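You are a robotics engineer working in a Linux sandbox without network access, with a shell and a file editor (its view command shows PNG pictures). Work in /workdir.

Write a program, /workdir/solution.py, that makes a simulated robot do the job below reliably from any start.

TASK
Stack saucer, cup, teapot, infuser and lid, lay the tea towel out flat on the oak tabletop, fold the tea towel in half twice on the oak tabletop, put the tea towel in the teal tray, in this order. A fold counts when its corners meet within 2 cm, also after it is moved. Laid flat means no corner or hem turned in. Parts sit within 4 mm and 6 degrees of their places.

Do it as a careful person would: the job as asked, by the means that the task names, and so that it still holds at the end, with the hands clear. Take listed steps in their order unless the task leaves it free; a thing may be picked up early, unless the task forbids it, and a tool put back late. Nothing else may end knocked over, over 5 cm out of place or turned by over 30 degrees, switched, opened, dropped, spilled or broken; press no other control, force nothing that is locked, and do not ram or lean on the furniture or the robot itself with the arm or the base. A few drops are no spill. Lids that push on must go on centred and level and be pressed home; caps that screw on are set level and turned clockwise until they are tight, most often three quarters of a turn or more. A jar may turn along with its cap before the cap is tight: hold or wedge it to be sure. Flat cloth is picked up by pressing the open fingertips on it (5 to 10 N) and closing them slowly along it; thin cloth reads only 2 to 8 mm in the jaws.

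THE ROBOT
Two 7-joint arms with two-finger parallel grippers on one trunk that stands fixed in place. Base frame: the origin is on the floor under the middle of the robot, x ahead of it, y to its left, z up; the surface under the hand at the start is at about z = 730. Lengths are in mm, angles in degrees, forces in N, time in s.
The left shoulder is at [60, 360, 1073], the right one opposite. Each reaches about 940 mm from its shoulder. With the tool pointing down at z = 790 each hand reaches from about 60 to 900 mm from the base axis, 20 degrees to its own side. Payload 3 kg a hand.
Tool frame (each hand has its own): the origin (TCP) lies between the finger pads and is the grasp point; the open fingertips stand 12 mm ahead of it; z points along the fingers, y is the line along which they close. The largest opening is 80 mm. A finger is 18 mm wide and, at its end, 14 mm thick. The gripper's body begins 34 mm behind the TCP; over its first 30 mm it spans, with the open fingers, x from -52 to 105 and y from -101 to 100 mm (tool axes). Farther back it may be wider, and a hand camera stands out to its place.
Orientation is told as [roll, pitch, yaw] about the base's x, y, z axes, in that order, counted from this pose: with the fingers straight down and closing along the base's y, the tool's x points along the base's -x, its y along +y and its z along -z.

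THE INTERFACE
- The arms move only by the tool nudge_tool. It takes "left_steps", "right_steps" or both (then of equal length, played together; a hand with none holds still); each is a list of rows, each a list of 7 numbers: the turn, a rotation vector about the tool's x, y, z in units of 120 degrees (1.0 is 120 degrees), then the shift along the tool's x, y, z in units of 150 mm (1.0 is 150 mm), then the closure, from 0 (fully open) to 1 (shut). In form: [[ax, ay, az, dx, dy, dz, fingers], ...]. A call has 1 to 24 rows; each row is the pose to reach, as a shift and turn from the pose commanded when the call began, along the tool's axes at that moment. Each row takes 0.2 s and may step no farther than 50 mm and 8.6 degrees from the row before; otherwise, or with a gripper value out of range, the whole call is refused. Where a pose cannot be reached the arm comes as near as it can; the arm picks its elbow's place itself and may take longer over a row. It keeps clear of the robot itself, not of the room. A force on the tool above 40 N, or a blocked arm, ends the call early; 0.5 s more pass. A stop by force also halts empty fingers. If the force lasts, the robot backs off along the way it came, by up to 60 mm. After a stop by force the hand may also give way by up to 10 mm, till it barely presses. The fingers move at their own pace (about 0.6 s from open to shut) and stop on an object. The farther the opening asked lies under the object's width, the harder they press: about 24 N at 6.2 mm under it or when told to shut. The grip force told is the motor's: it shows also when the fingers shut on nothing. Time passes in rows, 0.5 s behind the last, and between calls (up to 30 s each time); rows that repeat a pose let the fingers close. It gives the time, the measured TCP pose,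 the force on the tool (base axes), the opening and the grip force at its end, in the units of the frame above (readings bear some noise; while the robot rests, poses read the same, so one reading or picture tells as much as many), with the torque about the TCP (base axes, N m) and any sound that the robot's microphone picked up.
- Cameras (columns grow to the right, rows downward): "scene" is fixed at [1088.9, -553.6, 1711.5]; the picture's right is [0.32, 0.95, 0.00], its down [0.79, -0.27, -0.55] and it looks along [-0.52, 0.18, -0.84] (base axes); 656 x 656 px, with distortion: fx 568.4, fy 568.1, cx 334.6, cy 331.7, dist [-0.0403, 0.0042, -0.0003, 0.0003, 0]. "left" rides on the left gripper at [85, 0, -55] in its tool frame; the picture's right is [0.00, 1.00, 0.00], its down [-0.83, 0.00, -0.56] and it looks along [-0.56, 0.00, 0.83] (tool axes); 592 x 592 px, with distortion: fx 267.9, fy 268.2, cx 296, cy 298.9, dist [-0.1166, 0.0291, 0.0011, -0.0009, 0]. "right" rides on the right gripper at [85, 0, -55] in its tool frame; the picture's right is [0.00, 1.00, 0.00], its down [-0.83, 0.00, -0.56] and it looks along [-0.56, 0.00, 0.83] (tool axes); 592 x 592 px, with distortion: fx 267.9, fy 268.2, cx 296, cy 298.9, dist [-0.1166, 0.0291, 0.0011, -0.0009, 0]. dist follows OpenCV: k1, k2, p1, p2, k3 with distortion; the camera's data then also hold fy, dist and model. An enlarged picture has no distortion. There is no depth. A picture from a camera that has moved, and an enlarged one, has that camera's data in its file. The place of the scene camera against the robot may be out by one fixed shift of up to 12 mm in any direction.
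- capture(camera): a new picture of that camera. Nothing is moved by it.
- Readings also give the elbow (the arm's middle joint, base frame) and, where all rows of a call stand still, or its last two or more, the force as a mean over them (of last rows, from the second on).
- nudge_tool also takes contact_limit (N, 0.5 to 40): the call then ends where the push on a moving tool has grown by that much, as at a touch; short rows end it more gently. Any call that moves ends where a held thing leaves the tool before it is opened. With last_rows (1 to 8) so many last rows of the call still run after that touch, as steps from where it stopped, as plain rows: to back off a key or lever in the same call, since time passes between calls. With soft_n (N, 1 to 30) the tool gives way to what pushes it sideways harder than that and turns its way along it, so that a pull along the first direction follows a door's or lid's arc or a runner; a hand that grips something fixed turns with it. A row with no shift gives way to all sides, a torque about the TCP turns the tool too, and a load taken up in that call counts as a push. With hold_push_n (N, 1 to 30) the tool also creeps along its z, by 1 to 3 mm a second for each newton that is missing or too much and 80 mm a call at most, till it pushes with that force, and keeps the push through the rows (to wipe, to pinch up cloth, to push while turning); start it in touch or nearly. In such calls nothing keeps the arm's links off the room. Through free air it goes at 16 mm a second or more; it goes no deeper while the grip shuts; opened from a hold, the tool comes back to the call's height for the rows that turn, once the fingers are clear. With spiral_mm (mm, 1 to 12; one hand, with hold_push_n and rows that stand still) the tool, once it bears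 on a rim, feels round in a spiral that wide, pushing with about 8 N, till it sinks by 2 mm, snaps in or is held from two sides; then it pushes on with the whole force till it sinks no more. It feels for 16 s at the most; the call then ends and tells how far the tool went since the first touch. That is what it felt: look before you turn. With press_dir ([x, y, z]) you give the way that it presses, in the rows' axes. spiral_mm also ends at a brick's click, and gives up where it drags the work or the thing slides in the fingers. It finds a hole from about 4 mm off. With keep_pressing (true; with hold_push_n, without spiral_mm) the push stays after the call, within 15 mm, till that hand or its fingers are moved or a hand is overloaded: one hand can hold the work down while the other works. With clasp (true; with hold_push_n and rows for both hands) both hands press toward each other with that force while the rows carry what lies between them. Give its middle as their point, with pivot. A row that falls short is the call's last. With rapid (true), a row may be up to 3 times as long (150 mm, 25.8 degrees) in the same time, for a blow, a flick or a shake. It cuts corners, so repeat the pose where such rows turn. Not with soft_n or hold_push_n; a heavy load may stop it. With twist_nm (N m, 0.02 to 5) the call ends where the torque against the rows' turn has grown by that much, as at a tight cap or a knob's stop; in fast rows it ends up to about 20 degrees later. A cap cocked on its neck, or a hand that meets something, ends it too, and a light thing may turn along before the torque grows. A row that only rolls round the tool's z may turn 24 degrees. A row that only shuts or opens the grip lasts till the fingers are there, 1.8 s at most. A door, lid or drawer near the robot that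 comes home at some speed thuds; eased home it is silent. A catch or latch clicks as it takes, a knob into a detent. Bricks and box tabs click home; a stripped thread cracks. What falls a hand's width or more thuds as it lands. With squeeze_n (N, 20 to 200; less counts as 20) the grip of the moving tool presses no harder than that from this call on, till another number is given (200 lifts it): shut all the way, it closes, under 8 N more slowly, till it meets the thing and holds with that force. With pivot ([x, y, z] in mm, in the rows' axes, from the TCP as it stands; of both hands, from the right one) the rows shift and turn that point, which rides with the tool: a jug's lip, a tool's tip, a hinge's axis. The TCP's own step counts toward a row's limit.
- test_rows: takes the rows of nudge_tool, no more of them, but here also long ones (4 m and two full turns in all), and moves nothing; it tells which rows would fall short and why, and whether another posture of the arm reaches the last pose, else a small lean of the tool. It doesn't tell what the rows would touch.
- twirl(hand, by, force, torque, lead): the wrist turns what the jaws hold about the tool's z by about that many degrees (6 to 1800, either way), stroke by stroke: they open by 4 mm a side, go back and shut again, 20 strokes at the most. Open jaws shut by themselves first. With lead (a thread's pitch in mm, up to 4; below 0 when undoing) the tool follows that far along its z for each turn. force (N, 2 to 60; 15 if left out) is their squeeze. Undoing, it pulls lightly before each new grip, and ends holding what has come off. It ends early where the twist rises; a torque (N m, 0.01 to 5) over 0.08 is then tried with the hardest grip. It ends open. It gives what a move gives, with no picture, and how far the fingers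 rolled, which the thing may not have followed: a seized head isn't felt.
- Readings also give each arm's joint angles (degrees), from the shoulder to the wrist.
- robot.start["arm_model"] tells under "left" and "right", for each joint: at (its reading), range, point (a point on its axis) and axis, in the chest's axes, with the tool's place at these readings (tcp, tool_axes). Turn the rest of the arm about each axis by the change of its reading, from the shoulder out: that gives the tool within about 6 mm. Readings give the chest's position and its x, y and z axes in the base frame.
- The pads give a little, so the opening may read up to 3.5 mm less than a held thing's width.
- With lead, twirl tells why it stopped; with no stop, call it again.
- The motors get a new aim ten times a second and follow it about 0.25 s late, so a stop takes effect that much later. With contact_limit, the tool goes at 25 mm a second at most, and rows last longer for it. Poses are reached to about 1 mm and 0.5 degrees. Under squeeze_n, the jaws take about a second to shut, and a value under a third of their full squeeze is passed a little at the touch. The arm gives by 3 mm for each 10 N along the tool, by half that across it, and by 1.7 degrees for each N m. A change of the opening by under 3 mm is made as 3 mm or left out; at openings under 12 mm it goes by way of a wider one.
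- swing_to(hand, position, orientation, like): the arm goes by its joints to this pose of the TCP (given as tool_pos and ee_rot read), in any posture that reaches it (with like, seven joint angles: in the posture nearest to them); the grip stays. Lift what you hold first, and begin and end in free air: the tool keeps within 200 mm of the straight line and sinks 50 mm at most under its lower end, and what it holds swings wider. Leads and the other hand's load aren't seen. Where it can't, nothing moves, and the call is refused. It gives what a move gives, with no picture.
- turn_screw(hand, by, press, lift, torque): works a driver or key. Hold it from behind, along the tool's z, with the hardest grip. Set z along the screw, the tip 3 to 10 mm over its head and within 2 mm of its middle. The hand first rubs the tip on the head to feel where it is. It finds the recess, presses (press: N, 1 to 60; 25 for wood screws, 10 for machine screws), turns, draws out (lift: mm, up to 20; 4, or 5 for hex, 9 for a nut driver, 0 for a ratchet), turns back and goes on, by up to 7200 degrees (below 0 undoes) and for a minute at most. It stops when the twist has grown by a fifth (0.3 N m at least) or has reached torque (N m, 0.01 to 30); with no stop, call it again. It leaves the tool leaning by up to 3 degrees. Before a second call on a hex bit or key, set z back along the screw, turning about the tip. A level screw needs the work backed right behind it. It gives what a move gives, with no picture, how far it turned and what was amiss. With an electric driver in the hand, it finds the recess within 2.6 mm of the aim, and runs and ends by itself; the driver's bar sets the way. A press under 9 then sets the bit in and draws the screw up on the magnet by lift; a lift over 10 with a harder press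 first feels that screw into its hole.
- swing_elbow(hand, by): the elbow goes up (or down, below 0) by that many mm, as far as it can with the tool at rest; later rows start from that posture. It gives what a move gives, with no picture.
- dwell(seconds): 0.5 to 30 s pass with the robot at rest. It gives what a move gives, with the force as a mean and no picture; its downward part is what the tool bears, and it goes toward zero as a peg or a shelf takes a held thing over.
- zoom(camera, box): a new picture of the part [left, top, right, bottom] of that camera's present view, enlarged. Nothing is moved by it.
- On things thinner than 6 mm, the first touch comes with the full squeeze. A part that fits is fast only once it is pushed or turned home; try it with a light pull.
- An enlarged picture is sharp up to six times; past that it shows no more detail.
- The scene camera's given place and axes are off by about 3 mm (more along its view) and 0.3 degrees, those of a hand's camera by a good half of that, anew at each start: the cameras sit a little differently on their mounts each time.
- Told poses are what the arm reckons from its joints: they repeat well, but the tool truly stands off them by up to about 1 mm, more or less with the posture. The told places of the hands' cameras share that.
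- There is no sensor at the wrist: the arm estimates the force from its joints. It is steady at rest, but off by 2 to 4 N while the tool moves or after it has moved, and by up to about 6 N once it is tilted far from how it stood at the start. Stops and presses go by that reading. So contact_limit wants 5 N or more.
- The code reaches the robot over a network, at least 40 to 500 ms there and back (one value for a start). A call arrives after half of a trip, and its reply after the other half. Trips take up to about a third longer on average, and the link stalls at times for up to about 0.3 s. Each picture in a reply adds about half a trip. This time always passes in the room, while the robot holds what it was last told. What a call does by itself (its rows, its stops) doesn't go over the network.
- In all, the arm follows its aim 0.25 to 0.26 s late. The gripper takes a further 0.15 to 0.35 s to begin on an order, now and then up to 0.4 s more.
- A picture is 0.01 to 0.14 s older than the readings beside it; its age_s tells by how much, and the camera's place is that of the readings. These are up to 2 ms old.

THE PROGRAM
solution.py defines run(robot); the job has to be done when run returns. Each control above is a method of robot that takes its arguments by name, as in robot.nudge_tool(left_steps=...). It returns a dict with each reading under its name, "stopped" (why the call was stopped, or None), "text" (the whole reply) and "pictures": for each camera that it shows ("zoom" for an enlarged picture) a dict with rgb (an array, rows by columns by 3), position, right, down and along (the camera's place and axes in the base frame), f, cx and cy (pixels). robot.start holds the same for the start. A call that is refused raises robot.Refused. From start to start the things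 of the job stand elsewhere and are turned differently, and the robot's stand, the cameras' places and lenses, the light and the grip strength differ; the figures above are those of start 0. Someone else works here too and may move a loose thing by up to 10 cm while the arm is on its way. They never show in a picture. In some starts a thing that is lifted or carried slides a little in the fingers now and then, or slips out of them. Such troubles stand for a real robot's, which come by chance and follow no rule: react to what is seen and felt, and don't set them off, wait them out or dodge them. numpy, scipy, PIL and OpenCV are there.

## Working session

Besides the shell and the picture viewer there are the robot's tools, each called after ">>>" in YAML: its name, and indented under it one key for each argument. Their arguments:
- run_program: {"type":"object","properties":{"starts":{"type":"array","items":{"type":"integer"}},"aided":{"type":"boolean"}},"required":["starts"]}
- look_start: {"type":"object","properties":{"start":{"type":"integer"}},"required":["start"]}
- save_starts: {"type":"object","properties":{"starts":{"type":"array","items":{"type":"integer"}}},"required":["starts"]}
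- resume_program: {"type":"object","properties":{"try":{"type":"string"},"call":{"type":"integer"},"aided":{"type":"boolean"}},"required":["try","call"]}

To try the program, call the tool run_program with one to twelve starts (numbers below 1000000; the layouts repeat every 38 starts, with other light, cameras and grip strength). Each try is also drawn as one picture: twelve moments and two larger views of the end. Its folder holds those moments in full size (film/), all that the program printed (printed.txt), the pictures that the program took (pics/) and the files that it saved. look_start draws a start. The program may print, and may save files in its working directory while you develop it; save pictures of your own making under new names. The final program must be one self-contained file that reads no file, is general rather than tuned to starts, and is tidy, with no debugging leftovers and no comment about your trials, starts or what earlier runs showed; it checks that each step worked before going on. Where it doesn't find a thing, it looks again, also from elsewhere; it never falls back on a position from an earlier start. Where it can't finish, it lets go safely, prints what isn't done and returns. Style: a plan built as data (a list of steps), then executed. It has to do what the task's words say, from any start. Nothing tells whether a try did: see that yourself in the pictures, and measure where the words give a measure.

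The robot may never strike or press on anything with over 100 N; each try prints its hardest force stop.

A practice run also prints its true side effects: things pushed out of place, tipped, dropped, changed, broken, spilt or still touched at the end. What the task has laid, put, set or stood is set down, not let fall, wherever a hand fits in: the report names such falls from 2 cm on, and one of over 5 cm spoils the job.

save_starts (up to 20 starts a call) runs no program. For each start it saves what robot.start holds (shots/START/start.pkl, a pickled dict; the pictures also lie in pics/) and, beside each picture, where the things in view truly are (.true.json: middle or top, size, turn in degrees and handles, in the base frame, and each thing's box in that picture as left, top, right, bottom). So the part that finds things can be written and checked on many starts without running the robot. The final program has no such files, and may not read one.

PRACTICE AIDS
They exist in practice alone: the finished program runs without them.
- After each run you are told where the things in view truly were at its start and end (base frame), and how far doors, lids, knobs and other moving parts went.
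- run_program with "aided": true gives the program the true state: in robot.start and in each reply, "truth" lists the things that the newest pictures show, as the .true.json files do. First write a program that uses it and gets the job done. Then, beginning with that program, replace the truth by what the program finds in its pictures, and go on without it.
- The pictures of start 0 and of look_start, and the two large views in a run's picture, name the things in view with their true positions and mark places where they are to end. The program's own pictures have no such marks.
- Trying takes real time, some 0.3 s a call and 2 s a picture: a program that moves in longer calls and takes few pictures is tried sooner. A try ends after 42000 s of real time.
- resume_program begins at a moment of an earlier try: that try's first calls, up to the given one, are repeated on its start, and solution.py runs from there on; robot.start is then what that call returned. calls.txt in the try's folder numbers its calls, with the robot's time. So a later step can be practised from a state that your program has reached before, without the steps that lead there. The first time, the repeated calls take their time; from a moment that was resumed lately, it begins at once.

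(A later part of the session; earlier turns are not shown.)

```bash
cd /workdir; for r in runs/05[3-9]_* runs/06[01]_*; do echo == $r; grep -h "MISS\|> pinch" $r/log.txt | cut -c1-150 | sed 's/TRUE.*//' ; done
```

```text
== runs/053_start3
   > pinch (2.90 2.50) 
   > MISS hang pairs [34,-261,-17] [25,-271,-12] cross [6,-2,2] max 272 t 195.8
   > MISS fold pairs [270,-37,6] [270,-43,0] cross [-3,6,4] max 276 t 219.1
   > pinch (5.00 4.00) 
   > MISS pinch2 pairs [201,-28,3] [201,-33,0] cross [-3,6,2] max 207 t 238.6
   > MISS hang pairs [25,-6,-3] [19,-13,-2] cross [5,8,6] max 27 t 240.9
   > MISS fold pairs [37,4,0] [11,-13,0] cross [8,8,0] max 37 t 262.2
   > MISS slid pairs [1,-34,0] [-14,-9,0] cross [6,-10,0] max 34 t 279.8
   > pinch (4.30) 
   > MISS scoop pairs [6,-20,-3] [-12,-7,0] cross [6,-14,2] max 28 t 293.1
   > MISS tray pairs [4,-2,-4] [-12,0,-3] cross [9,-16,0] max 24 t 306.6
== runs/054_start3
   > pinch (2.90 4.00) 
   > MISS hang [[49,-122,43],[-30,111,30],[-38,130,42],[19,-119,38]] f1 [30,24] max 266 w [2.9, 4.0] t 195.7
   > MISS brush [[28,-122,1],[-19,116,1],[1,131,2],[-10,-124,1]] f1 [38,25] max 255 w [2.9, 4.0] t 198.6
   > MISS down [[6,-150,1],[-4,128,3],[5,149,1],[-7,-128,2]] f1 [26,23] max 299 w [2.9, 4.0] t 201.0
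   > MISS fold [[6,-150,2],[-4,128,4],[5,149,1],[-6,-127,2]] f1 [26,23] max 298 w [] t 215.1
== runs/055_start3
== runs/056_start3
== runs/057_start3
   > pinch (2.90 2.90) 
   > MISS hang [[41,-114,41],[-39,107,45],[-36,127,45],[33,-120,41]] f1 [10,20] max 256 w [2.9, 2.9] t 193.9
   > MISS brush [[7,-121,1],[15,118,9],[5,133,1],[-26,-130,1]] f1 [34,20] max 264 w [2.9, 2.9] t 196.2
   > MISS down [[0,-140,1],[7,139,1],[-1,139,2],[-6,-138,4]] f1 [7,9] max 279 w [2.9, 2.9] t 198.9
== runs/058_start3
   > pinch (2.50 2.50) 
   > MISS hang [[-8,123,40],[4,-116,63],[1,-141,44],[3,134,38]] f1 [16,32] max 275 w [2.5, 2.5] t 191.6
   > MISS brush [[-14,122,1],[17,-117,10],[3,-141,1],[-7,135,1]] f1 [15,29] max 276 w [2.5, 2.5] t 194.1
   > MISS down [[-12,124,7],[20,-118,2],[1,-142,1],[-10,136,1]] f1 [14,31] max 279 w [2.5, 2.5] t 196.8
   > MISS fold [[-11,123,7],[20,-117,2],[1,-143,2],[-9,136,1]] f1 [14,32] max 279 w [] t 212.2
   > pinch (4.00 4.30) 
   > MISS pinch2 [[-18,82,3],[24,-88,2],[0,-110,2],[-6,116,1]] f1 [36,33] max 225 w [4.0, 4.3] t 230.2
   > MISS hang [[24,-5,56],[-28,3,42],[-2,6,24],[6,-4,21]] f1 [39,32] max 54 w [4.0, 4.3] t 232.9
   > MISS brush [[34,21,5],[0,-21,5],[-16,-1,2],[-16,2,1]] f1 [54,26] max 54 w [4.0, 4.3] t 237.4
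   > MISS down [[24,24,1],[6,-30,5],[-14,1,3],[-16,4,1]] f1 [45,38] max 58 w [4.0, 4.3] t 239.4
   > MISS fold [[24,25,1],[9,-25,4],[-15,-4,3],[-17,3,1]] f1 [47,32] max 52 w [] t 259.2
   > MISS TEST (22.0, 60.0, 18.0) [[23,26,1],[10,-25,4],[-16,-4,3],[-17,3,1]] f1 [46,33] max 52 w [] t 277.2
   > pinch (2.90) 
   > MISS scoop [[23,31,1],[9,-35,5],[-16,-1,3],[-17,6,1]] f1 [47,43] max 67 w [2.9] t 288.1
   > MISS dragged [[17,35,1],[16,-34,5],[-15,-4,3],[-18,4,1]] f1 [46,43] max 69 w [2.9] t 290.8
   > MISS after [[16,34,1],[16,-34,5],[-14,-4,3],[-18,4,1]] f1 [45,43] max 69 w [] t 296.5
   > MISS TEST (22.0, 80.0, 30.0) [[16,34,1],[16,-34,5],[-14,-4,3],[-18,4,1]] f1 [45,43] max 69 w [] t 296.5
   > pinch (9.40) 
   > MISS scoop [[13,40,1],[21,-52,5],[-15,3,3],[-19,9,1]] f1 [45,66] max 92 w [9.4] t 309.5
   > MISS dragged [[14,37,1],[14,-52,6],[-10,4,6],[-18,10,1]] f1 [42,61] max 89 w [9.0] t 312.1
   > MISS after [[12,36,1],[21,-50,6],[-14,4,3],[-20,10,1]] f1 [42,65] max 87 w [] t 317.8
   > MISS TEST (22.0, 48.0, 12.0) [[12,36,1],[21,-50,6],[-14,4,3],[-20,10,1]] f1 [42,65] max 87 w [] t 317.8
   > pinch (5.40) 
   > MISS scoop [[9,38,1],[28,-54,5],[-16,5,3],[-22,11,1]] f1 [41,74] max 94 w [5.4] t 331.3
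   > MISS dragged [[7,37,1],[33,-48,5],[-17,3,3],[-23,8,1]] f1 [42,71] max 88 w [5.4] t 333.9
   > MISS after [[8,37,1],[30,-48,5],[-16,3,3],[-22,8,1]] f1 [42,68] max 87 w [] t 339.5
== runs/059_start3
   > MISS pressed [[201,-132,3],[195,143,1],[-201,132,1],[-196,-142,3]] f1 [397,396] max 483 w [] t 182.9
   > MISS gap30 [[192,-134,2],[185,142,1],[-191,136,1],[-186,-142,3]] f1 [378,376] max 468 w [] t 186.4
   > MISS gap18 [[186,-134,2],[178,142,1],[-185,134,1],[-178,-143,3]] f1 [364,363] max 457 w [] t 189.1
   > MISS rose [[185,-134,3],[178,142,1],[-185,134,1],[-178,-143,3]] f1 [363,363] max 456 w [] t 191.2
   > MISS shut [[184,-135,3],[177,141,1],[-182,135,1],[-180,-142,3]] f1 [364,359] max 455 w [2.5, 2.2] t 193.9
   > MISS hang [[-9,127,33],[-2,-120,36],[-6,-138,39],[16,131,32]] f1 [25,19] max 269 w [2.5, 2.2] t 197.3
   > MISS brush [[-13,133,1],[5,-127,1],[9,-141,1],[-1,134,1]] f1 [12,15] max 275 w [2.5, 2.2] t 199.9
   > MISS down [[-2,139,6],[-3,-137,1],[4,-139,1],[1,138,1]] f1 [6,7] max 278 w [2.5, 2.2] t 202.6
   > MISS fold [[-2,139,6],[-3,-137,1],[4,-139,1],[1,138,1]] f1 [6,7] max 278 w [] t 219.4
   > MISS pressed [[2,-139,6],[3,137,1],[-4,139,1],[0,-138,1]] f1 [5,7] max 278 w [] t 231.3
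   > MISS gap34 [[1,-128,5],[2,126,2],[-3,129,1],[-1,-128,1]] f1 [4,6] max 257 w [] t 234.7
   > MISS gap20 [[1,-122,4],[3,120,2],[-2,122,1],[-1,-121,1]] f1 [4,5] max 244 w [] t 238.2
   > MISS rose [[0,-122,5],[4,120,2],[0,124,1],[-2,-122,1]] f1 [5,5] max 246 w [] t 239.7
   > MISS shut [[1,-120,5],[2,120,2],[-2,122,1],[0,-120,1]] f1 [4,5] max 242 w [4.0, 4.0] t 243.4
   > MISS hang [[2,-18,24],[0,14,31],[-1,12,15],[-1,-8,18]] f1 [12,16] max 32 w [4.0, 4.0] t 246.8
   > MISS brush [[15,4,1],[-5,0,3],[-7,-2,2],[-3,-2,1]] f1 [19,3] max 22 w [4.0, 4.0] t 251.1
   > MISS down [[12,5,1],[-4,0,3],[-6,-2,2],[-2,-2,1]] f1 [15,4] max 19 w [4.0, 4.3] t 253.0
   > MISS fold [[11,3,1],[0,1,3],[-7,-2,2],[-3,-3,1]] f1 [15,8] max 18 w [] t 268.4
== runs/060_start3
   > MISS narrow [[186,-134,3],[177,144,1],[-185,134,1],[-179,-144,3]] f1 [365,362] max 457 w [] t 184.8
   > pinch (2.50 2.50) 
   > MISS hang [[-16,126,40],[5,-118,51],[0,-142,44],[10,134,38]] f1 [27,25] max 275 w [2.5, 2.5] t 190.9
   > MISS brush [[-11,126,1],[8,-120,5],[3,-142,1],[-1,134,1]] f1 [13,23] max 276 w [2.5, 2.5] t 193.3
   > MISS down [[-9,128,6],[10,-122,4],[4,-142,1],[-4,136,1]] f1 [11,21] max 277 w [2.9, 2.5] t 196.1
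   > MISS fold [[-9,128,6],[10,-122,4],[4,-142,1],[-4,136,1]] f1 [11,21] max 277 w [] t 213.0
   > MISS narrow [[-7,100,4],[7,-100,2],[2,-112,1],[-2,112,1]] f1 [12,14] max 224 w [] t 229.4
   > pinch (4.30 4.30) 
   > MISS pinch2 [[-7,95,4],[3,-100,2],[-2,-113,1],[6,117,1]] f1 [26,14] max 230 w [4.3, 4.3] t 236.8
   > MISS hang [[10,-5,36],[4,9,45],[6,7,33],[-20,-10,1]] f1 [46,13] max 53 w [4.3, 4.3] t 239.6
   > MISS brush [[20,18,1],[-9,10,3],[-10,11,1],[-2,-39,1]] f1 [61,2] max 61 w [4.3, 4.3] t 244.0
   > MISS down [[13,20,1],[-6,9,3],[-7,10,1],[-1,-39,1]] f1 [61,2] max 60 w [4.0, 4.3] t 246.6
   > MISS fold [[11,24,1],[-4,5,5],[-6,7,3],[-2,-35,1]] f1 [60,3] max 60 w [] t 268.4
   > MISS slid [[10,24,1],[-3,5,5],[-5,6,3],[-2,-35,1]] f1 [60,3] max 60 w [] t 289.1
   > MISS narrow [[9,25,1],[-4,4,6],[-6,6,4],[0,-35,1]] f1 [60,3] max 60 w [] t 299.9
   > pinch (12.20) 
   > MISS scoop [[10,25,1],[-4,5,6],[-6,6,4],[0,-35,1]] f1 [60,3] max 60 w [12.2] t 303.6
   > MISS rim [[7,26,1],[1,5,6],[-8,5,5],[0,-36,1]] f1 [62,9] max 61 w [12.2] t 306.0
   > MISS in [[9,19,5],[10,2,13],[-1,-2,18],[-18,-19,44]] f1 [61,13] max 60 w [12.2] t 308.4
   > MISS tray [[9,19,5],[10,2,13],[0,-2,18],[-19,-19,44]] f1 [61,12] max 60 w [] t 314.2
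== runs/061_start3
   > MISS narrow [[186,-134,2],[179,142,1],[-185,134,1],[-179,-142,3]] f1 [365,364] max 458 w [] t 185.1
   > pinch ((3.20 1.00) (3.20 1.00)) 
   > MISS hang [[-9,132,38],[-2,-128,36],[-2,-139,35],[12,135,37]] f1 [21,11] max 274 w [3.2, 3.2] t 193.1
   > MISS brush [[-1,133,1],[-4,-125,2],[-4,-142,1],[9,133,1]] f1 [10,17] max 275 w [3.2, 3.2] t 195.6
   > MISS down [[-1,138,5],[-4,-137,1],[1,-139,1],[5,138,1]] f1 [7,5] max 277 w [3.2, 3.2] t 198.3
   > MISS fold [[-1,138,5],[-4,-137,1],[1,-139,1],[5,138,1]] f1 [7,5] max 277 w [] t 213.8
   > MISS narrow [[0,119,4],[-4,-119,2],[0,-120,1],[5,121,1]] f1 [6,4] max 241 w [] t 228.0
   > pinch ((6.80 0.30) (6.10 4.70)) 
   > MISS pinch2 [[1,120,5],[-4,-119,2],[-1,-121,1],[4,121,1]] f1 [5,4] max 242 w [6.8, 6.1] t 238.0
   > MISS hang [[4,-34,57],[-6,27,70],[-3,32,61],[6,-26,49]] f1 [11,11] max 66 w [6.1, 6.5] t 240.9
   > MISS brush [[30,-10,1],[-23,6,12],[-25,11,12],[19,-7,1]] f1 [11,5] max 60 w [5.8, 6.5] t 245.3
   > MISS down [[9,-12,1],[-7,6,6],[-10,16,1],[7,-10,1]] f1 [2,12] max 33 w [6.1, 6.5] t 247.2
   > MISS fold [[10,-12,1],[-8,8,4],[-10,16,1],[8,-11,1]] f1 [2,9] max 34 w [] t 263.6
   > MISS slid [[16,-16,1],[-10,11,3],[-12,18,1],[5,-13,1]] f1 [12,8] max 44 w [] t 287.1
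   > MISS narrow [[16,-17,1],[-10,10,3],[-13,18,1],[6,-12,1]] f1 [11,9] max 45 w [] t 303.8
   > pinch ((13.00 22.30)) 
   > MISS scoop [[17,-16,1],[-10,10,3],[-12,18,1],[6,-12,1]] f1 [12,8] max 45 w [13.0] t 308.2
   > MISS rim [[16,-15,1],[-4,4,4],[-14,20,1],[2,-9,1]] f1 [15,20] max 46 w [12.6] t 310.8
   > MISS in [[5,-2,5],[9,-7,10],[-3,8,9],[-11,1,5]] f1 [16,19] max 21 w [12.6] t 313.1
   > MISS tray [[5,-2,5],[9,-7,10],[-3,8,10],[-11,1,5]] f1 [16,19] max 21 w [] t 318.6
```

```bash
cd /workdir; for s in 488 460; do echo == $s; grep -n "STEP lay the tea" -A 400 runs/062_start$s/log.txt | grep -v "real=[0-9]* *$" | cut -c1-260 | grep -v "choose\|> look\|> convey" | awk '!/test_rows/ || (++n%4==1)' | head -70; done
```

```text
== 488
204:   > STEP lay the tea towel out flat 236.00
207-   > TRUE[[-98,13,5],[-128,-89,8],[-112,-14,36],[19,127,1]] 0.3 outline(29% sure 1.00)
208-   > reach 0 23.82 ((r [-122.2, -65.7] -4.57 0.08))
212-#160 nudge_tool R[2] [394.4, -421.7, 750.5] [-0.2, -0.3, -4.3] F[0.6, 1.5, -0.3] w13.6/1 t=249.4 real=14 STOP stopped in row 2 (right hand): the held thing left the tool; the commanded pose is now the measured one
215-   > pinch ((4.10 33.20)) TRUE[[-108,6,1],[-130,-67,19],[-115,-15,21],[19,127,1]] 0.29
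216-   > station right 0 23.73 [-80.0, 100.0, 390.0]
230-   > lowest [393.9, -207.4, 1215.4] LOW3[395,-204,1212] next+39 True length 366.08
234-   > air 0.00 2.00 l:c3@23 r:c1@7 sides[178,329,85,218] 
236-   > level l:c3@24 r:c1@7 sides[181,333,264,349]
242-   > station left 0 14.47 [-40.0, 100.0, 345.0]
254-   > lowest [498.9, -329.4, 1115.9] LOW1[501,-324,1114] next+98 True length 422.41
258-   > air 0.00 2.00 l:c3@23 r:c1@30 sides[138,209,244,316] 
260-   > level l:c3@24 r:c1@30 sides[263,372,265,368]
261-   > crown cost 2.00 (left right)
265-#199 nudge_tool L[7] [332.6, -220.4, 1019.9] [0.1, -0.2, -90.1] F[-0.2, -4.3, 0.3] w2.0/33 R[7] [336.1, -689.5, 1020.1] [0.0, -0.3, 90.0] F[0.0, 5.3, -1.3] w1.7/33 t=307.9 real=54 STOP stopped in row 7 (left hand): the force on the tool changed by as much 
266-   > stretch 469.11 TRUE[[-177,-185,116],[-188,-333,318],[-212,-14,114],[-183,150,308]] 0.27
267-   > crown l:c3@23 r:c1@29 sides[250,379,255,386]
275-   > tips [-105.0, 5.0, 0.0] (([36.0, -126.0] 98) ([121.0, -115.0] 110) ([126.0, -53.0] 57) ([94.0, -4.0] 72) ([100.0, 2.0] 122) ([153.0, 202.0] 44) ([85.0, 182.0] 106) ([-83.0, 46.0] 94)) TRUE[[38,-129,2],[68,-122,3],[-86,51,1],[67,152,116]] 0.33
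276-   > reach 0 39.13 ((r [-54.9, 33.3] 43.67 10.00))
283-   > pinch ((2.40 32.80)) TRUE[[38,-129,2],[68,-122,3],[-72,37,1],[68,153,116]] 0.33
287-#217 nudge_tool L[6] [638.8, -315.9, 1154.9] [50.0, -12.0, -136.7] F[-3.3, 0.9, -1.8] w2.0/33 R[6] [639.3, -560.2, 1155.6] [-0.7, -9.4, 93.2] F[1.5, 1.4, 1.3] w2.0/33 t=338.8 real=38 STOP stopped in row 4 (right hand): the force on the tool changed by as m
288-   > stretch 244.30 TRUE[[192,82,126],[114,-147,71],[120,-208,396],[129,58,430]] 0.12
289-   > edge l:c3@20 r:c2@29 sides[248,330,268,311]
294-#221 nudge_tool L[4] [235.6, -322.5, 839.9] [1.1, -1.0, -130.5] F[-2.7, 1.0, -1.6] w49.6/0 R[4] [232.4, -558.7, 858.8] [7.6, -10.4, 92.1] F[0.4, -0.7, 0.4] w49.6/0 t=348.8 real=15  left hand out of reach, approached as far as the arm can: row 4 (row 4: the
295-#222 test_rows  real=1  left hand would fall short: row 1 (row 1: the arm would meet the other arm; short by 70.0 mm and 0.0 degrees; another posture of the arm reaches the last pose)
301-   > TRUE[[1,102,1],[52,-166,1],[-282,-215,2],[-276,51,4]] 0.85 outline(86% sure 1.00)
302-   > laid outline(86% sure 1.00) TRUE[[1,102,1],[52,-166,1],[-282,-215,2],[-276,51,4]] 0.85
303-   > draw 10.00 [9.7, -42.0, 0.0] [98.0, -36.0, 0.0]
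304-   > reach 0 1.10 ((r [9.7, -42.0] 10.00 0.08))
315-   > TRUE[[109,108,1],[122,-165,1],[-206,-185,1],[-221,86,1]] 0.91 outline(92% sure 1.00)
316-   > flat [-61.8, -43.7, 0.0] 3.61 [358.8, 271.6] [1.4, 1.8, 8.2, 1.7] 6.07 TRUE[[109,108,1],[122,-165,1],[-206,-185,1],[-221,86,1]] 0.91
317-   > FAILED lay the tea towel out flat a corner or hem of the towel is turned in 376.70
318:   > STEP lay the tea towel out flat 376.70
319-   > reach 0 69.92 ((l [78.0, 88.4] -246.39 20.00) (r [86.9, -156.7] -266.39 10.00))
327-   > pinch ((2.40 32.80) (4.40 10.30)) TRUE[[91,99,1],[123,-148,1],[-187,-180,1],[-199,92,1]] 0.86
336-#255 nudge_tool L[5] [611.8, -314.4, 1155.8] [42.9, 2.2, -157.1] F[-4.9, -1.3, 0.0] w2.4/33 R[5] [615.8, -539.0, 1156.7] [16.5, -0.3, 1.8] F[1.4, 3.1, -0.1] w2.0/33 t=406.0 real=19 STOP stopped in row 2 (left hand): the force on the tool changed by as much
337-   > stretch 224.64 TRUE[[87,19,402],[117,-190,383],[59,-198,81],[57,44,79]] 0.11
338-   > edge l:c0@33 r:c1@47 sides[211,307,242,325]
346-   > FAILED lay the tea towel out flat the way of the left hand was barred 423.90
347:   > STEP lay the tea towel out flat 423.90
352-   > TRUE[[-336,50,-73],[-304,-194,-89],[4,-198,30],[-1,57,3]] 0.76 outline(72% sure 1.00)
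353-   > reach 0 12.55 ((r [-30.1, 43.3] -262.77 0.08))
356-#271 nudge_tool R[13] [486.8, -316.7, 743.9] [0.1, 0.4, 97.2] F[-0.35, 0.13, 8.43] w37.1/1 t=435.9 real=26 STOP stopped in row 7 (right hand): the force on the tool passed its limit at 49 N (the readings are from after the stop); the commanded pose is now 
357-#272 nudge_tool R[2] [487.4, -316.5, 750.6] [0.2, 0.4, 97.3] F[0.3, -0.2, 0.7] w13.3/0 t=436.8 real=15  stops so far: 1, the hardest at 49 N
358-#273 nudge_tool R[1] [487.4, -316.5, 750.6] [0.2, 0.4, 97.2] F[0.65, -0.21, 0.3] w13.3/0 t=437.6 real=12  stops so far: 1, the hardest at 49 N
359-#274 nudge_tool R[4] [487.3, -316.5, 750.6] [0.2, 0.4, 97.2] F[0.63, -0.24, 0.27] w2.7/6 t=444.1 real=88  stops so far: 1, the hardest at 49 N
360-   > pinch ((2.70 6.50)) TRUE[[-307,70,-76],[-305,-192,-90],[4,-198,28],[-15,55,1]] 0.76
362-#276 test_rows  real=3  left hand would fall short: row 11, 12, 13, 14 (row 11: joint 6 at its end (1 is at the shoulder); short by 8.0 mm and 2.0 degrees; no clear posture reaches the last pose from here; it does with the tool turned by [10.0, -7.0, -9.0]
366-#280 test_rows  real=4  left hand would fall short: row 13, 14, 15 (row 13: joint 6 at its end (1 is at the shoulder); short by 151.0 mm and 47.0 degrees; no clear posture reaches the last pose from here)
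370-#284 test_rows  real=3  left hand would fall short: row 13, 14, 15 (row 13: joint 2 at its end (1 is at the shoulder); short by 78.0 mm and 24.0 degrees; no clear posture reaches the last pose from here)
373-   > FAILED lay the tea towel out flat no place was found to hang the towel 444.10
374:   > STEP lay the tea towel out flat 444.10
376-#288 test_rows  real=3  left hand would fall short: row 11, 12, 13, 14 (row 11: joint 6 at its end (1 is at the shoulder); short by 8.0 mm and 2.0 degrees; no clear posture reaches the last pose from here; it does with the tool turned by [10.0, -7.0, -9.0]
380-#292 test_rows  real=3  left hand would fall short: row 13, 14, 15 (row 13: joint 6 at its end (1 is at the shoulder); short by 151.0 mm and 47.0 degrees; no clear posture reaches the last pose from here)
384-#296 test_rows  real=3  left hand would fall short: row 13, 14, 15 (row 13: joint 2 at its end (1 is at the shoulder); short by 78.0 mm and 24.0 degrees; no clear posture reaches the last pose from here)
387-   > FAILED lay the tea towel out flat no place was found to hang the towel 444.10
388:   > STEP lay the tea towel out flat 444.10
390-#300 nudge_tool R[21] [524.4, -374.7, 1060.2] [-0.2, -0.4, 37.3] F[3.0, 0.1, 0.1] w2.7/6 t=451.3 real=73  stops so far: 1, the hardest at 49 N
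391-#301 nudge_tool R[10] [375.8, -374.8, 764.4] [-0.2, -0.4, 37.3] F[-0.1, -1.6, 0.1] w3.1/7 t=453.8 real=45  stops so far: 1, the hardest at 49 N
392-#302 nudge_tool R[1] [375.9, -375.3, 764.5] [-0.2, -0.4, 37.4] F[-0.31, -0.67, -0.27] w79.9/0 t=455.4 real=21  stops so far: 1, the hardest at 49 N
393-#303 nudge_tool R[4] [375.6, -375.0, 852.6] [-0.2, -0.5, 37.3] F[1.3, 0.4, -0.4] w79.9/0 t=456.7 real=13  stops so far: 1, the hardest at 49 N
394-#305 nudge_tool R[9] [506.1, -332.0, 1082.5] [-0.3, 16.9, 39.8] F[0.2, 0.8, 0.9] w79.9/0 t=459.3 real=7  stops so far: 1, the hardest at 49 N
396-   > TRUE[[36,-7,2],[-23,33,1],[-13,-34,19],[-109,-32,24]] 0.21 outline(20% sure 1.00)
397-   > reach 0 36.41 ((r [6.7, -64.2] 43.79 0.08))
398-#308 nudge_tool R[9] [522.8, -419.3, 804.6] [-0.2, 0.0, 43.9] F[1.2, 0.7, -1.4] w42.2/0 t=462.3 real=8  stops so far: 1, the hardest at 49 N
399-#309 nudge_tool R[3] [522.4, -419.0, 748.4] [-0.2, 0.1, 43.9] F[-0.4, 1.3, 0.9] w41.8/0 t=463.5 real=11  stops so far: 1, the hardest at 49 N
400-#310 nudge_tool R[13] [523.0, -418.8, 746.8] [-0.2, -0.7, 44.0] F[-0.83, 1.04, 8.32] w12.9/2 t=468.0 real=94 STOP stopped in row 13 (right hand): the held thing left the tool; the commanded pose is now the measured one stops so far: 1, the hardest at 49 N
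401-#311 nudge_tool R[2] [522.9, -418.7, 753.0] [-0.2, -0.6, 44.0] F[1.3, 0.9, -0.3] w12.6/0 t=468.9 real=19  stops so far: 1, the hardest at 49 N
402-#312 nudge_tool R[1] [522.9, -418.7, 752.9] [-0.2, -0.6, 44.0] F[1.31, 0.95, -0.2] w12.6/1 t=469.7 real=13  stops so far: 1, the hardest at 49 N
403-#313 nudge_tool R[4] [522.9, -418.7, 753.1] [-0.2, -0.6, 44.0] F[1.24, 0.97, 0.12] w5.1/8 t=476.2 real=112  stops so far: 1, the hardest at 49 N
== 460
223:   > STEP lay the tea towel out flat 274.50
226-   > TRUE[[-92,24,5],[-120,-45,1],[-29,-61,32],[66,116,1]] 0.21 outline(20% sure 1.00)
227-   > reach 0 28.55 ((r [57.1, 98.3] -36.57 0.08))
234-   > pinch ((3.00 41.60)) TRUE[[-93,24,5],[-122,-45,1],[-5,-53,21],[52,90,1]] 0.21
235-   > station right 0 71.41 [-40.0, 100.0, 390.0]
249-   > lowest [620.4, -337.8, 1158.9] LOW1[622,-339,1153] next+71 True length 421.39
253-   > air 0.00 2.10 l:c1@23 r:c3@35 sides[155,277,141,332] 
255-   > level l:c1@23 r:c3@35 sides[271,228,158,333]
256-   > crown cost 3.43 (left)
260-#193 nudge_tool L[7] [426.6, -290.4, 1020.5] [0.4, -1.8, -75.2] F[1.3, -2.9, -0.8] w2.1/21 R[7] [531.2, -682.3, 1019.0] [0.0, -0.3, 104.7] F[-2.5, 2.4, 0.8] w3.0/42 t=330.4 real=44 STOP stopped in row 5 (right hand): the force on the tool changed by as muc
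261-   > stretch 405.62 TRUE[[-183,-13,89],[-188,129,305],[-36,-128,173],[-81,-265,273]] 0.3
262-   > crown l:c1@21 r:c3@20 sides[258,325,175,327]
270-   > tips [-86.6, 38.7, 0.0] (([-71.0, 47.0] 92) ([151.0, 208.0] 137) ([114.0, 250.0] 46) ([59.0, 187.0] 106)) TRUE[[-74,49,1],[46,196,108],[120,-30,1],[138,-211,1]] 0.49
271-   > reach 0 23.07 ((r [-44.2, 33.1] 42.31 10.00))
278-   > pinch ((2.70 9.70)) TRUE[[-63,36,1],[46,196,108],[120,-30,1],[139,-211,1]] 0.5
282-#211 nudge_tool L[6] [696.1, -295.3, 1155.0] [-52.4, -15.8, 26.1] F[3.4, -4.7, -0.7] w2.1/20 R[6] [696.3, -545.0, 1155.5] [1.7, -7.6, 76.1] F[0.8, 3.4, -0.3] w2.7/9 t=384.5 real=42 STOP stopped in row 5 (right hand): the force on the tool changed by as muc
283-   > stretch 249.70 TRUE[[73,-149,398],[64,113,429],[87,129,72],[60,-128,76]] 0.08
284-   > edge l:c1@21 r:c0@31 sides[263,358,258,322]
289-#215 nudge_tool L[4] [293.5, -297.1, 857.7] [0.0, -0.2, 18.3] F[-0.7, -0.7, -0.5] w49.8/0 R[4] [292.6, -540.6, 838.3] [3.7, -1.9, 76.3] F[-0.4, 1.0, -1.5] w49.5/0 t=397.6 real=36  right hand out of reach, approached as far as the arm can: row 4 (row 4: the
290-#216 test_rows  real=1  left hand would fall short: row 1 (row 1: the arm would meet the other arm; short by 18.0 mm and 0.0 degrees; another posture of the arm reaches the last pose)
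296-   > TRUE[[-282,-116,-96],[-295,146,-89],[15,135,1],[7,-126,1]] 0.79 outline(77% sure 1.00)
297-   > laid outline(77% sure 1.00) TRUE[[-282,-116,-96],[-295,146,-89],[15,135,1],[7,-126,1]] 0.79
298-   > draw -2.22 [-7.0, -0.8, 0.0] [98.0, -25.8, 0.0]
299-   > reach 0 0.98 ((r [-7.0, -0.8] -2.22 0.08))
310-   > TRUE[[-281,-151,1],[-279,121,1],[113,111,1],[110,-150,1]] 0.99 outline(101% sure 1.00)
311-   > flat [-82.3, -21.4, 0.0] -1.12 [397.2, 270.6] [4.8, 2.1, 13.2, 9.4] 9.31 TRUE[[-281,-151,1],[-279,121,1],[113,111,1],[110,-150,1]] 0.99
312-   > FAILED lay the tea towel out flat a corner or hem of the towel is turned in 426.10
313:   > STEP lay the tea towel out flat 426.10
314-   > reach 0 44.55 ((l [-266.3, 90.0] -0.02 0.08) (r [-250.1, -141.8] 88.04 0.08))
322-   > pinch ((2.40 42.60) (1.80 42.10)) TRUE[[-266,-137,1],[-279,105,1],[110,104,1],[94,-163,1]] 0.94
326-#247 nudge_tool L[5] [697.1, -302.1, 1154.0] [-56.9, -11.4, 32.1] F[1.5, -3.4, -0.2] w2.4/42 R[5] [698.2, -540.6, 1154.3] [0.8, -5.7, 84.5] F[2.0, 3.4, 1.1] w1.8/42 t=456.7 real=21 STOP stopped in row 3 (right hand): the force on the tool changed by as muc
327-   > stretch 238.50 TRUE[[86,-126,391],[88,81,398],[121,166,83],[80,-95,70]] 0.09
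328-   > edge l:c1@34 r:c0@34 sides[207,327,264,322]
336-   > FAILED lay the tea towel out flat the way of the left hand was barred 475.00
337:   > STEP lay the tea towel out flat 475.00
342-   > TRUE[[-281,-119,-80],[-284,148,-80],[29,141,1],[22,-128,1]] 0.81 outline(81% sure 1.00)
343-   > reach 0 10.58 ((r [-3.3, 126.8] 88.68 0.08))
350-   > pinch ((2.40 41.50)) TRUE[[-287,-105,-79],[-292,166,-55],[16,141,1],[23,-128,1]] 0.83
351-   > station right 0 71.41 [-40.0, 100.0, 390.0]
365-   > lowest [567.3, -270.0, 1131.9] LOW0[568,-271,1127] next+107 True length 445.48
369-   > air 0.00 1.80 l:c0@27 r:c2@33 sides[150,337,220,226] 
371-   > level l:c0@26 r:c2@33 sides[260,306,186,377]
372-   > crown cost 3.43 (left)
376-#285 nudge_tool L[6] [423.7, -276.3, 1021.8] [0.0, -0.9, -75.4] F[-0.1, -3.9, 0.6] w1.8/42 R[6] [536.7, -695.5, 1021.0] [0.4, -0.1, 105.0] F[-1.0, 6.1, 0.1] w2.4/42 t=530.0 real=56 STOP stopped in row 5 (right hand): the force on the tool changed by as muc
377-   > stretch 434.16 TRUE[[-181,144,310],[-147,-26,110],[-63,-272,268],[-86,-160,122]] 0.16
378-   > crown l:c0@25 r:c2@31 sides[264,303,185,369]
386-   > tips [-86.6, 38.7, 0.0] (([-31.0, 53.0] 99) ([31.0, -84.0] 124) ([121.0, 285.0] 46) ([50.0, 185.0] 74) ([65.0, 167.0] 138) ([20.0, 163.0] 122)) TRUE[[53,212,109],[-33,53,5],[147,-153,17],[34,-67,1]] 0.36
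387-   > reach 0 36.57 ((r [-0.6, 48.5] 61.68 10.00))
394-   > pinch ((2.70 5.90)) TRUE[[53,212,109],[-18,48,1],[138,-143,24],[21,-59,1]] 0.35
398-#303 nudge_tool L[6] [685.7, -306.0, 1151.7] [36.9, -40.5, -101.1] F[2.9, -4.4, -1.6] w1.8/42 R[6] [685.4, -559.0, 1156.0] [4.6, -5.4, 49.3] F[0.1, 4.4, 1.7] w3.0/6 t=568.3 real=40 STOP stopped in row 5 (left hand): the force on the tool changed by as much
399-   > stretch 253.04 TRUE[[80,114,429],[66,-149,397],[69,-54,90],[110,41,206]] 0.1
400-   > edge l:c0@17 r:c1@30 sides[265,321,155,236]
401-#304 nudge_tool L[21] [687.9, -309.3, 1153.4] [41.7, -41.1, -103.4] F[1.3, -3.5, -1.1] w1.8/42 R[21] [684.3, -557.5, 1153.4] [-0.5, 0.6, 49.7] F[1.2, 2.6, 0.0] w2.7/6 t=570.1 real=29  left hand out of reach, approached as far as the arm can: row 2 (row 2: 
403-   > FAILED lay the tea towel out flat the hands did not get through with the towel 570.10
404:   > STEP lay the tea towel out flat 570.10
412-#308 test_rows  real=2  left hand would fall short: row 1, 2, 3 (row 1: joint 4 at its end (1 is at the shoulder); short by 1.0 mm and 7.0 degrees; another posture of the arm reaches the last pose)
420-#312 test_rows  real=2  left hand would fall short: row 1, 2, 3 (row 1: joint 4 at its end (1 is at the shoulder); short by 1.0 mm and 7.0 degrees; another posture of the arm reaches the last pose)
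428-#316 test_rows  real=2  left hand would fall short: row 1, 2, 3 (row 1: joint 4 at its end (1 is at the shoulder); short by 1.0 mm and 7.0 degrees; another posture of the arm reaches the last pose)
433-   > FAILED lay the tea towel out flat no way was found to hand the towel over 570.10
434:   > STEP lay the tea towel out flat 570.10
438-#320 test_rows  real=2  left hand would fall short: row 1, 2, 3 (row 1: joint 4 at its end (1 is at the shoulder); short by 1.0 mm and 7.0 degrees; another posture of the arm reaches the last pose)
446-#324 test_rows  real=2  left hand would fall short: row 1, 2, 3 (row 1: joint 4 at its end (1 is at the shoulder); short by 1.0 mm and 7.0 degrees; another posture of the arm reaches the last pose)
454-#328 test_rows  real=2  left hand would fall short: row 1, 2, 3 (row 1: joint 4 at its end (1 is at the shoulder); short by 1.0 mm and 7.0 degrees; another posture of the arm reaches the last pose)
462-#332 test_rows  real=2  left hand would fall short: row 1, 2, 3 (row 1: joint 4 at its end (1 is at the shoulder); short by 1.0 mm and 7.0 degrees; another posture of the arm reaches the last pose)
463-   > FAILED lay the tea towel out flat no way was found to hand the towel over 570.10
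464:   > STEP lay the tea towel out flat 570.10
466-#334 nudge_tool L[4] [686.4, -307.0, 1214.9] [41.6, -41.1, -103.4] F[1.0, -1.4, -2.9] w79.8/0 t=576.9 real=20  left hand out of reach, approached as far as the arm can: row 4 (row 4: the arm is stretched; short by 27.0 mm and 0.0 degrees)
476-   > TRUE[[31,-37,10],[-165,12,4],[-56,-63,1],[21,30,2]] 0.3 outline(30% sure 1.00)
477-   > reach 0 23.29 ((r [-162.4, 3.7] -36.98 0.08))
484-   > pinch ((1.80 41.90)) TRUE[[31,-40,10],[-168,9,20],[-56,-63,1],[21,30,2]] 0.3
```

```bash
cd /workdir; for s in 457 458 459 463 465 468 471 482; do echo == $s; sed -n '/STEP lay the tea/,$p' runs/062_start$s/log.txt | grep "> \(FAILED\|lowest\|air\|stretch\|edge\|flat\|pinch\|crown l\|laid\)" | sed 's/TRUE\[\[.*\]\]//; s/lay the tea towel out flat//; s/^ *> //; s/lowest \[[^]]*\] LOW[^ ]* /low /; s/sides/s/' | cut -c1-100 | tr '\n' '|' | cut -c1-2300; echo; done
```

```text
== 457
pinch ((5.20 4.40))  0.27|low next+44 True length 352.44|air 0.00 2.10 l:c1@37 r:c3@23 s[159,272,85,168] |low next+103 True length 450.30|air 0.00 1.90 l:c1@16 r:c3@22 s[140,224,258,350] |stretch 471.21  0.27|crown l:c1@16 r:c3@24 s[267,383,259,387]|pinch ((2.50 22.40))  0.41|stretch 250.50  0.11|edge l:c1@15 r:c0@20 s[269,347,269,345]|laid outline(81% sure 1.00)  0.81|flat [-81.0, -44.4, 0.0] -0.27 [397.9, 273.0] [2.9, 1.1, 1.7, 4.6] 3.80  0.99|pinch ((3.10 1.20) (3.40 0.80))  0.91|pinch ((7.60 6.60) (5.70 2.80))  0.46|FAILED fold the tea towel in half again the hands did not get through with the towel 534.20|low next+1 True length 221.78|low next+1 True length 222.01|air 0.00 2.70 l:c2@128 r:c3@100 s[19,33,43,12] |FAILED  the towel slipped out of the fingers 573.10|low next+0 True length 488.30|air 0.00 0.00 l:c1@800 r:c1@407 s[151,11,149,117] |FAILED  the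 hanging corner was not gripped 603.60|

== 458
pinch ((7.00 14.70))  0.25|low next+39 True length 308.81|low next+39 True length 309.80|air 0.00 2.00 l:c3@25 r:c1@43 s[68,254,64,274] |low next+70 True length 418.93|air 0.00 2.00 l:c3@25 r:c1@19 s[79,257,199,356] |stretch 466.63  0.2|crown l:c3@25 r:c1@18 s[245,392,253,389]|FAILED  the towel's next corner did not show 305.20|low next+78 True length 419.23|air 0.00 2.00 l:c3@25 r:c1@24 s[95,242,187,335] |stretch 474.19  0.21|crown l:c3@24 r:c1@23 s[265,384,249,388]|FAILED  the towel's next corner did not show 349.20|pinch ((3.50 8.30))  0.22|low next+140 True length 360.94|air 0.00 2.00 l:c3@17 r:c1@24 s[182,192,194,241] |low next+105 True length 414.62|air -12.00 2.00 l:c3@27 r:c1@23 s[236,300,154,181] |stretch 474.40  0.31|crown l:c3@26 r:c1@22 s[270,376,246,384]|FAILED  the towel's next corner did not show 460.10|pinch ((2.90 24.00))  0.23|low next+79 True length 427.45|air 0.00 2.00 l:c3@27 r:c1@23 s[167,215,196,329] |stretch 431.40  0.22|crown l:c3@26 r:c1@22 s[235,388,195,308]|pinch ((2.60 23.80))  0.35|stretch 250.32  0.09|edge l:c0@20 r:c1@22 s[269,367,266,344]|laid outline(80% sure 1.00)  0.81|flat [-86.8, -27.7, 0.0] -0.20 [394.4, 270.3] [1.5, 2.9, 2.8, 7.2] 5.12  1.0|pinch ((3.50 0.50) (3.50 0.60))  0.92|pinch ((5.50 1.30) (5.20 0.00))  0.48|FAILED fold the tea towel in half again the towel's edges do not meet 686.60|

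== 459
pinch ((6.60 3.60))  0.29|low next+48 True length 358.22|air 0.00 1.90 l:c1@43 r:c3@18 s[161,283,108,197] |low next+74 True length 449.46|air -12.00 1.90 l:c1@21 r:c3@18 s[97,275,197,377] |stretch 473.70  0.26|crown l:c1@20 r:c3@17 s[267,386,254,385]|FAILED  the towel's next corner did not show 579.80|low next+88 True length 458.04|air -12.00 0.00 l:c1@34 r:c3@18 s[125,258,237,390] |FAILED  the hanging corner was not gripped 614.20|low next+71 True length 425.51|air 0.00 1.90 l:c1@25 r:c3@18 s[110,260,191,358] |stretch 471.80  0.28|crown l:c1@24 r:c3@17 s[261,385,257,382]|FAILED  the towel's next corner did not show 663.70|low next+80 True length 449.42|air 0.00 1.90 l:c1@22 r:c3@18 s[130,239,221,375] |stretch 471.40  0.26|crown l:c1@21 r:c3@18 s[266,376,257,383]|FAILED  the towel's next corner did not show 716.10|pinch ((0.00 16.40))  0.26|FAILED  the towel was not gripped 772.60|

== 463
pinch ((4.90 30.10))  0.25|low next+58 True length 403.65|air 0.00 1.80 l:c3@25 r:c1@33 s[181,337,102,226] |low next+111 True length 437.03|air 0.00 2.10 l:c3@28 r:c1@21 s[170,188,265,332] |stretch 473.01  0.27|crown l:c3@22 r:c1@21 s[236,389,259,366]|pinch ((2.30 31.90))  0.45|stretch 245.41  0.07|edge l:c0@19 r:c1@21 s[264,361,254,347]|laid outline(79% sure 1.00)  0.81|flat [-85.8, -25.7, 0.0] -0.36 [400.6, 274.8] [1.4, 6.3, 5.9, 2.2] 4.91  0.99|pinch ((3.10 1.20) (3.10 2.00))  0.92|pinch ((4.90 6.60) (3.60 1.00))  0.46|FAILED fold the tea towel in half again no way was found to lay the fold down 407.20|FAILED  no way was found to hand the towel over 407.20|FAILED  no way was found to hand the towel over 407.20|pinch ((2.60 31.60))  0.46|low next+105 True length 439.57|air 0.00 1.80 l:c1@18 r:c3@31 s[118,197,222,315] |stretch 437.24  0.25|crown l:c1@20 r:c3@27 s[239,372,193,286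]|FAILED  the towel's next corner did not show 494.60|low next+80 True length 438.02|air 0.00 2.10 l:c1@18 r:c3@24 s[198,345,119,240] |stretch 475.24  0.29|crown l:c1@17 r:c3@24 s[257,383,240,353]|pinch ((2.60 12.80))  0.3|stretch 245.32  0.07|edge l:c2@20 r:c3@23 s[253,343,277,379]|laid outline(80% sure 1.00)  0.8|flat [-81.2, -35.7, 0.0] -0.74 [399.3, 274.7] [1.9, 2.3, 6.6, 5.3] 4.11  1.0|pinch ((3.10 2.20) (3.10 1.00))  0.93|pinch ((5.70 2.70) (4.90 31.50))  0.46|FAILED fold the tea towel in half again the hands did not get through with the towel 667.00|

== 465
pinch ((6.20 19.60))  0.24|low next+82 True length 374.46|air 12.00 1.70 l:c1@54 r:c3@27 s[181,248,126,140] |low next+83 True length 453.65|air 0.00 1.40 l:c1@24 r:c3@25 s[120,250,211,364] |stretch 474.61  0.24|crown l:c1@23 r:c3@26 s[262,383,242,383]|pinch ((2.20 39.60))  0.46|stretch 250.67  0.1|edge l:c1@24 r:c0@29 s[263,384,269,326]|laid outline(75% sure 1.00)  0.77|flat [-82.5, -46.9, 0.0] 1.47 [399.2, 272.8] [2.2, 2.4, 3.4, 5.5] 4.98  1.0|pinch ((3.10 2.10) (3.40 1.20))  0.92|pinch ((5.60 0.10) (5.90 6.30))  0.46|FAILED fold the tea towel in half again the hands did not get through with the towel 462.80|FAILED  the hanging towel was not seen 480.00|FAILED  the hanging towel was not seen 491.50|pinch ((3.60 10.00))  0.32|low next+43 True length 301.93|low next+42 True length 306.00|air 0.00 2.00 l:c1@23 r:c3@104 s[170,51,178,91] |low next+91 True length 425.41|air 0.00 2.00 l:c1@23 r:c3@28 s[247,354,141,211] |stretch 458.03  0.31|crown l:c1@24 r:c3@29 s[265,368,229,379]|pinch ((3.40 15.40))  0.37|stretch 240.08  0.17|edge l:c1@22 r:c0@23 s[264,317,200,259]|FAILED  the towel was not found 675.00|

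== 468
pinch ((4.10 41.70))  0.24|low next+66 True length 379.17|air 0.00 1.80 l:c3@22 r:c1@31 s[134,281,78,254] |low next+76 True length 435.15|air 0.00 1.80 l:c3@22 r:c1@21 s[102,223,228,359] |stretch 474.28  0.39|crown l:c3@21 r:c1@21 s[243,370,233,365]|FAILED  the towel's next corner did not show 373.40|low next+71 True length 418.08|air 0.00 1.80 l:c3@21 r:c1@21 s[91,254,182,340] |stretch 473.59  0.28|crown l:c3@21 r:c1@21 s[258,383,241,382]|FAILED  the towel's next corner did not show 417.60|pinch ((3.90 41.90))  0.26|low next+81 True length 417.70|air 0.00 1.80 l:c3@13 r:c1@26 s[100,251,169,328] |stretch 432.55  0.21|crown l:c3@13 r:c1@26 s[241,385,201,311]|FAILED  the towel's next corner did not show 496.10|pinch ((2.30 42.60))  0.22|low next+91 True length 439.22|air 0.00 2.80 l:c2@36 r:c0@18 s[151,340,208,228] |stretch 429.51  0.22|crown l:c2@26 r:c0@18 s[241,299,175,256]|FAILED  the towel's next corner did not show 588.60|

== 471
pinch ((4.00 7.40))  0.28|low next+52 True length 352.01|air 0.00 2.00 l:c1@52 r:c3@24 s[157,268,62,162] |low next+87 True length 456.87|air 0.00 1.70 l:c1@18 r:c3@26 s[109,243,222,364] |stretch 473.30  0.27|crown l:c1@19 r:c3@26 s[261,389,246,387]|pinch ((2.60 32.80))  0.42|stretch 220.64  0.14|edge l:c0@139 r:c3@31 s[190,234,260,275]|laid outline(46% sure 1.00)  0.49|flat [-20.8, -32.2, 0.0] -11.02 [273.5, 265.9] [1.3, 41.2, 6.7, 6.0] 36.64  0.66|FAILED  a corner or hem of the towel is turned in 353.30|pinch ((12.90 30.50))  0.66|low next+101 True length 376.92|air 0.00 1.70 l:c1@84 r:c3@20 s[186,183,162,105] |low next+99 True length 472.18|air 0.00 2.00 l:c1@23 r:c3@16 s[149,247,258,380] |stretch 472.41  0.31|crown l:c1@23 r:c3@18 s[263,384,260,389]|FAILED  the towel's next corner did not show 449.60|low next+98 True length 447.04|air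 0.00 2.00 l:c1@27 r:c3@16 s[161,209,260,352] |stretch 463.71  0.23|crown l:c1@26 r:c3@18 s[236,386,257,380]|pinch ((2.30 32.90))  0.45|stretch 234.00  0.1|edge l:c2@24 r:c3@19 s[210,344,243,386]|laid outline(69% sure 1.00)  0.7|flat [-80.9, -2.7, 0.0] 1.18 [397.8, 222.6] [9.8, 8.0, 8.8, 3.4] 6.88  0.82|FAILED  a corner or hem of the towel is turned in 555.20|

== 482
pinch ((3.90 34.00))  0.24|low next+67 True length 399.75|air 0.00 2.00 l:c3@10 r:c1@23 s[127,216,179,321] |low next+108 True length 434.25|air 0.00 1.20 l:c3@27 r:c1@24 s[269,336,143,190] |stretch 473.92  0.28|crown l:c3@26 r:c1@23 s[264,385,265,383]|FAILED  the towel's next corner did not show 537.40|low next+104 True length 455.92|air 0.00 2.70 l:c3@15 r:c1@24 s[271,363,161,222] |stretch 473.62  0.23|crown l:c3@14 r:c1@23 s[260,384,248,384]|FAILED  the towel's next corner did not show 587.40|pinch ((2.70 33.90))  0.32|low next+90 True length 327.33|low next+90 True length 325.31|air 0.00 2.70 l:c3@104 r:c1@25 s[86,106,154,183] |low next+96 True length 429.07|air 0.00 2.00 l:c3@23 r:c1@24 s[179,330,110,256] |stretch 471.83  0.34|crown l:c3@23 r:c1@26 s[248,336,251,265]|FAILED  the towel's next corner did not show 718.40|pinch ((2.00 23.10))  0.26|low next+89 True length 376.98|air 0.00 2.70 l:c2@108 r:c0@23 s[182,174,252,96] |low next+79 True length 448.65|air 0.00 2.30 l:c2@21 r:c0@23 s[231,226,107,381] |stretch 474.41  0.15|crown l:c2@21 r:c0@23 s[264,363,241,377]|pinch ((2.00 34.00))  0.33|stretch 229.50  0.13|edge l:c1@32 r:c0@23 s[257,326,137,290]|laid outline(40% sure 1.00)  0.43|flat [-87.1, -31.0, 0.0] -32.10 [343.8, 216.9] [11.0, 36.5, 56.2, 25.7] 40.41  0.71|FAILED  a corner or hem of the towel is turned in 906.20|
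```

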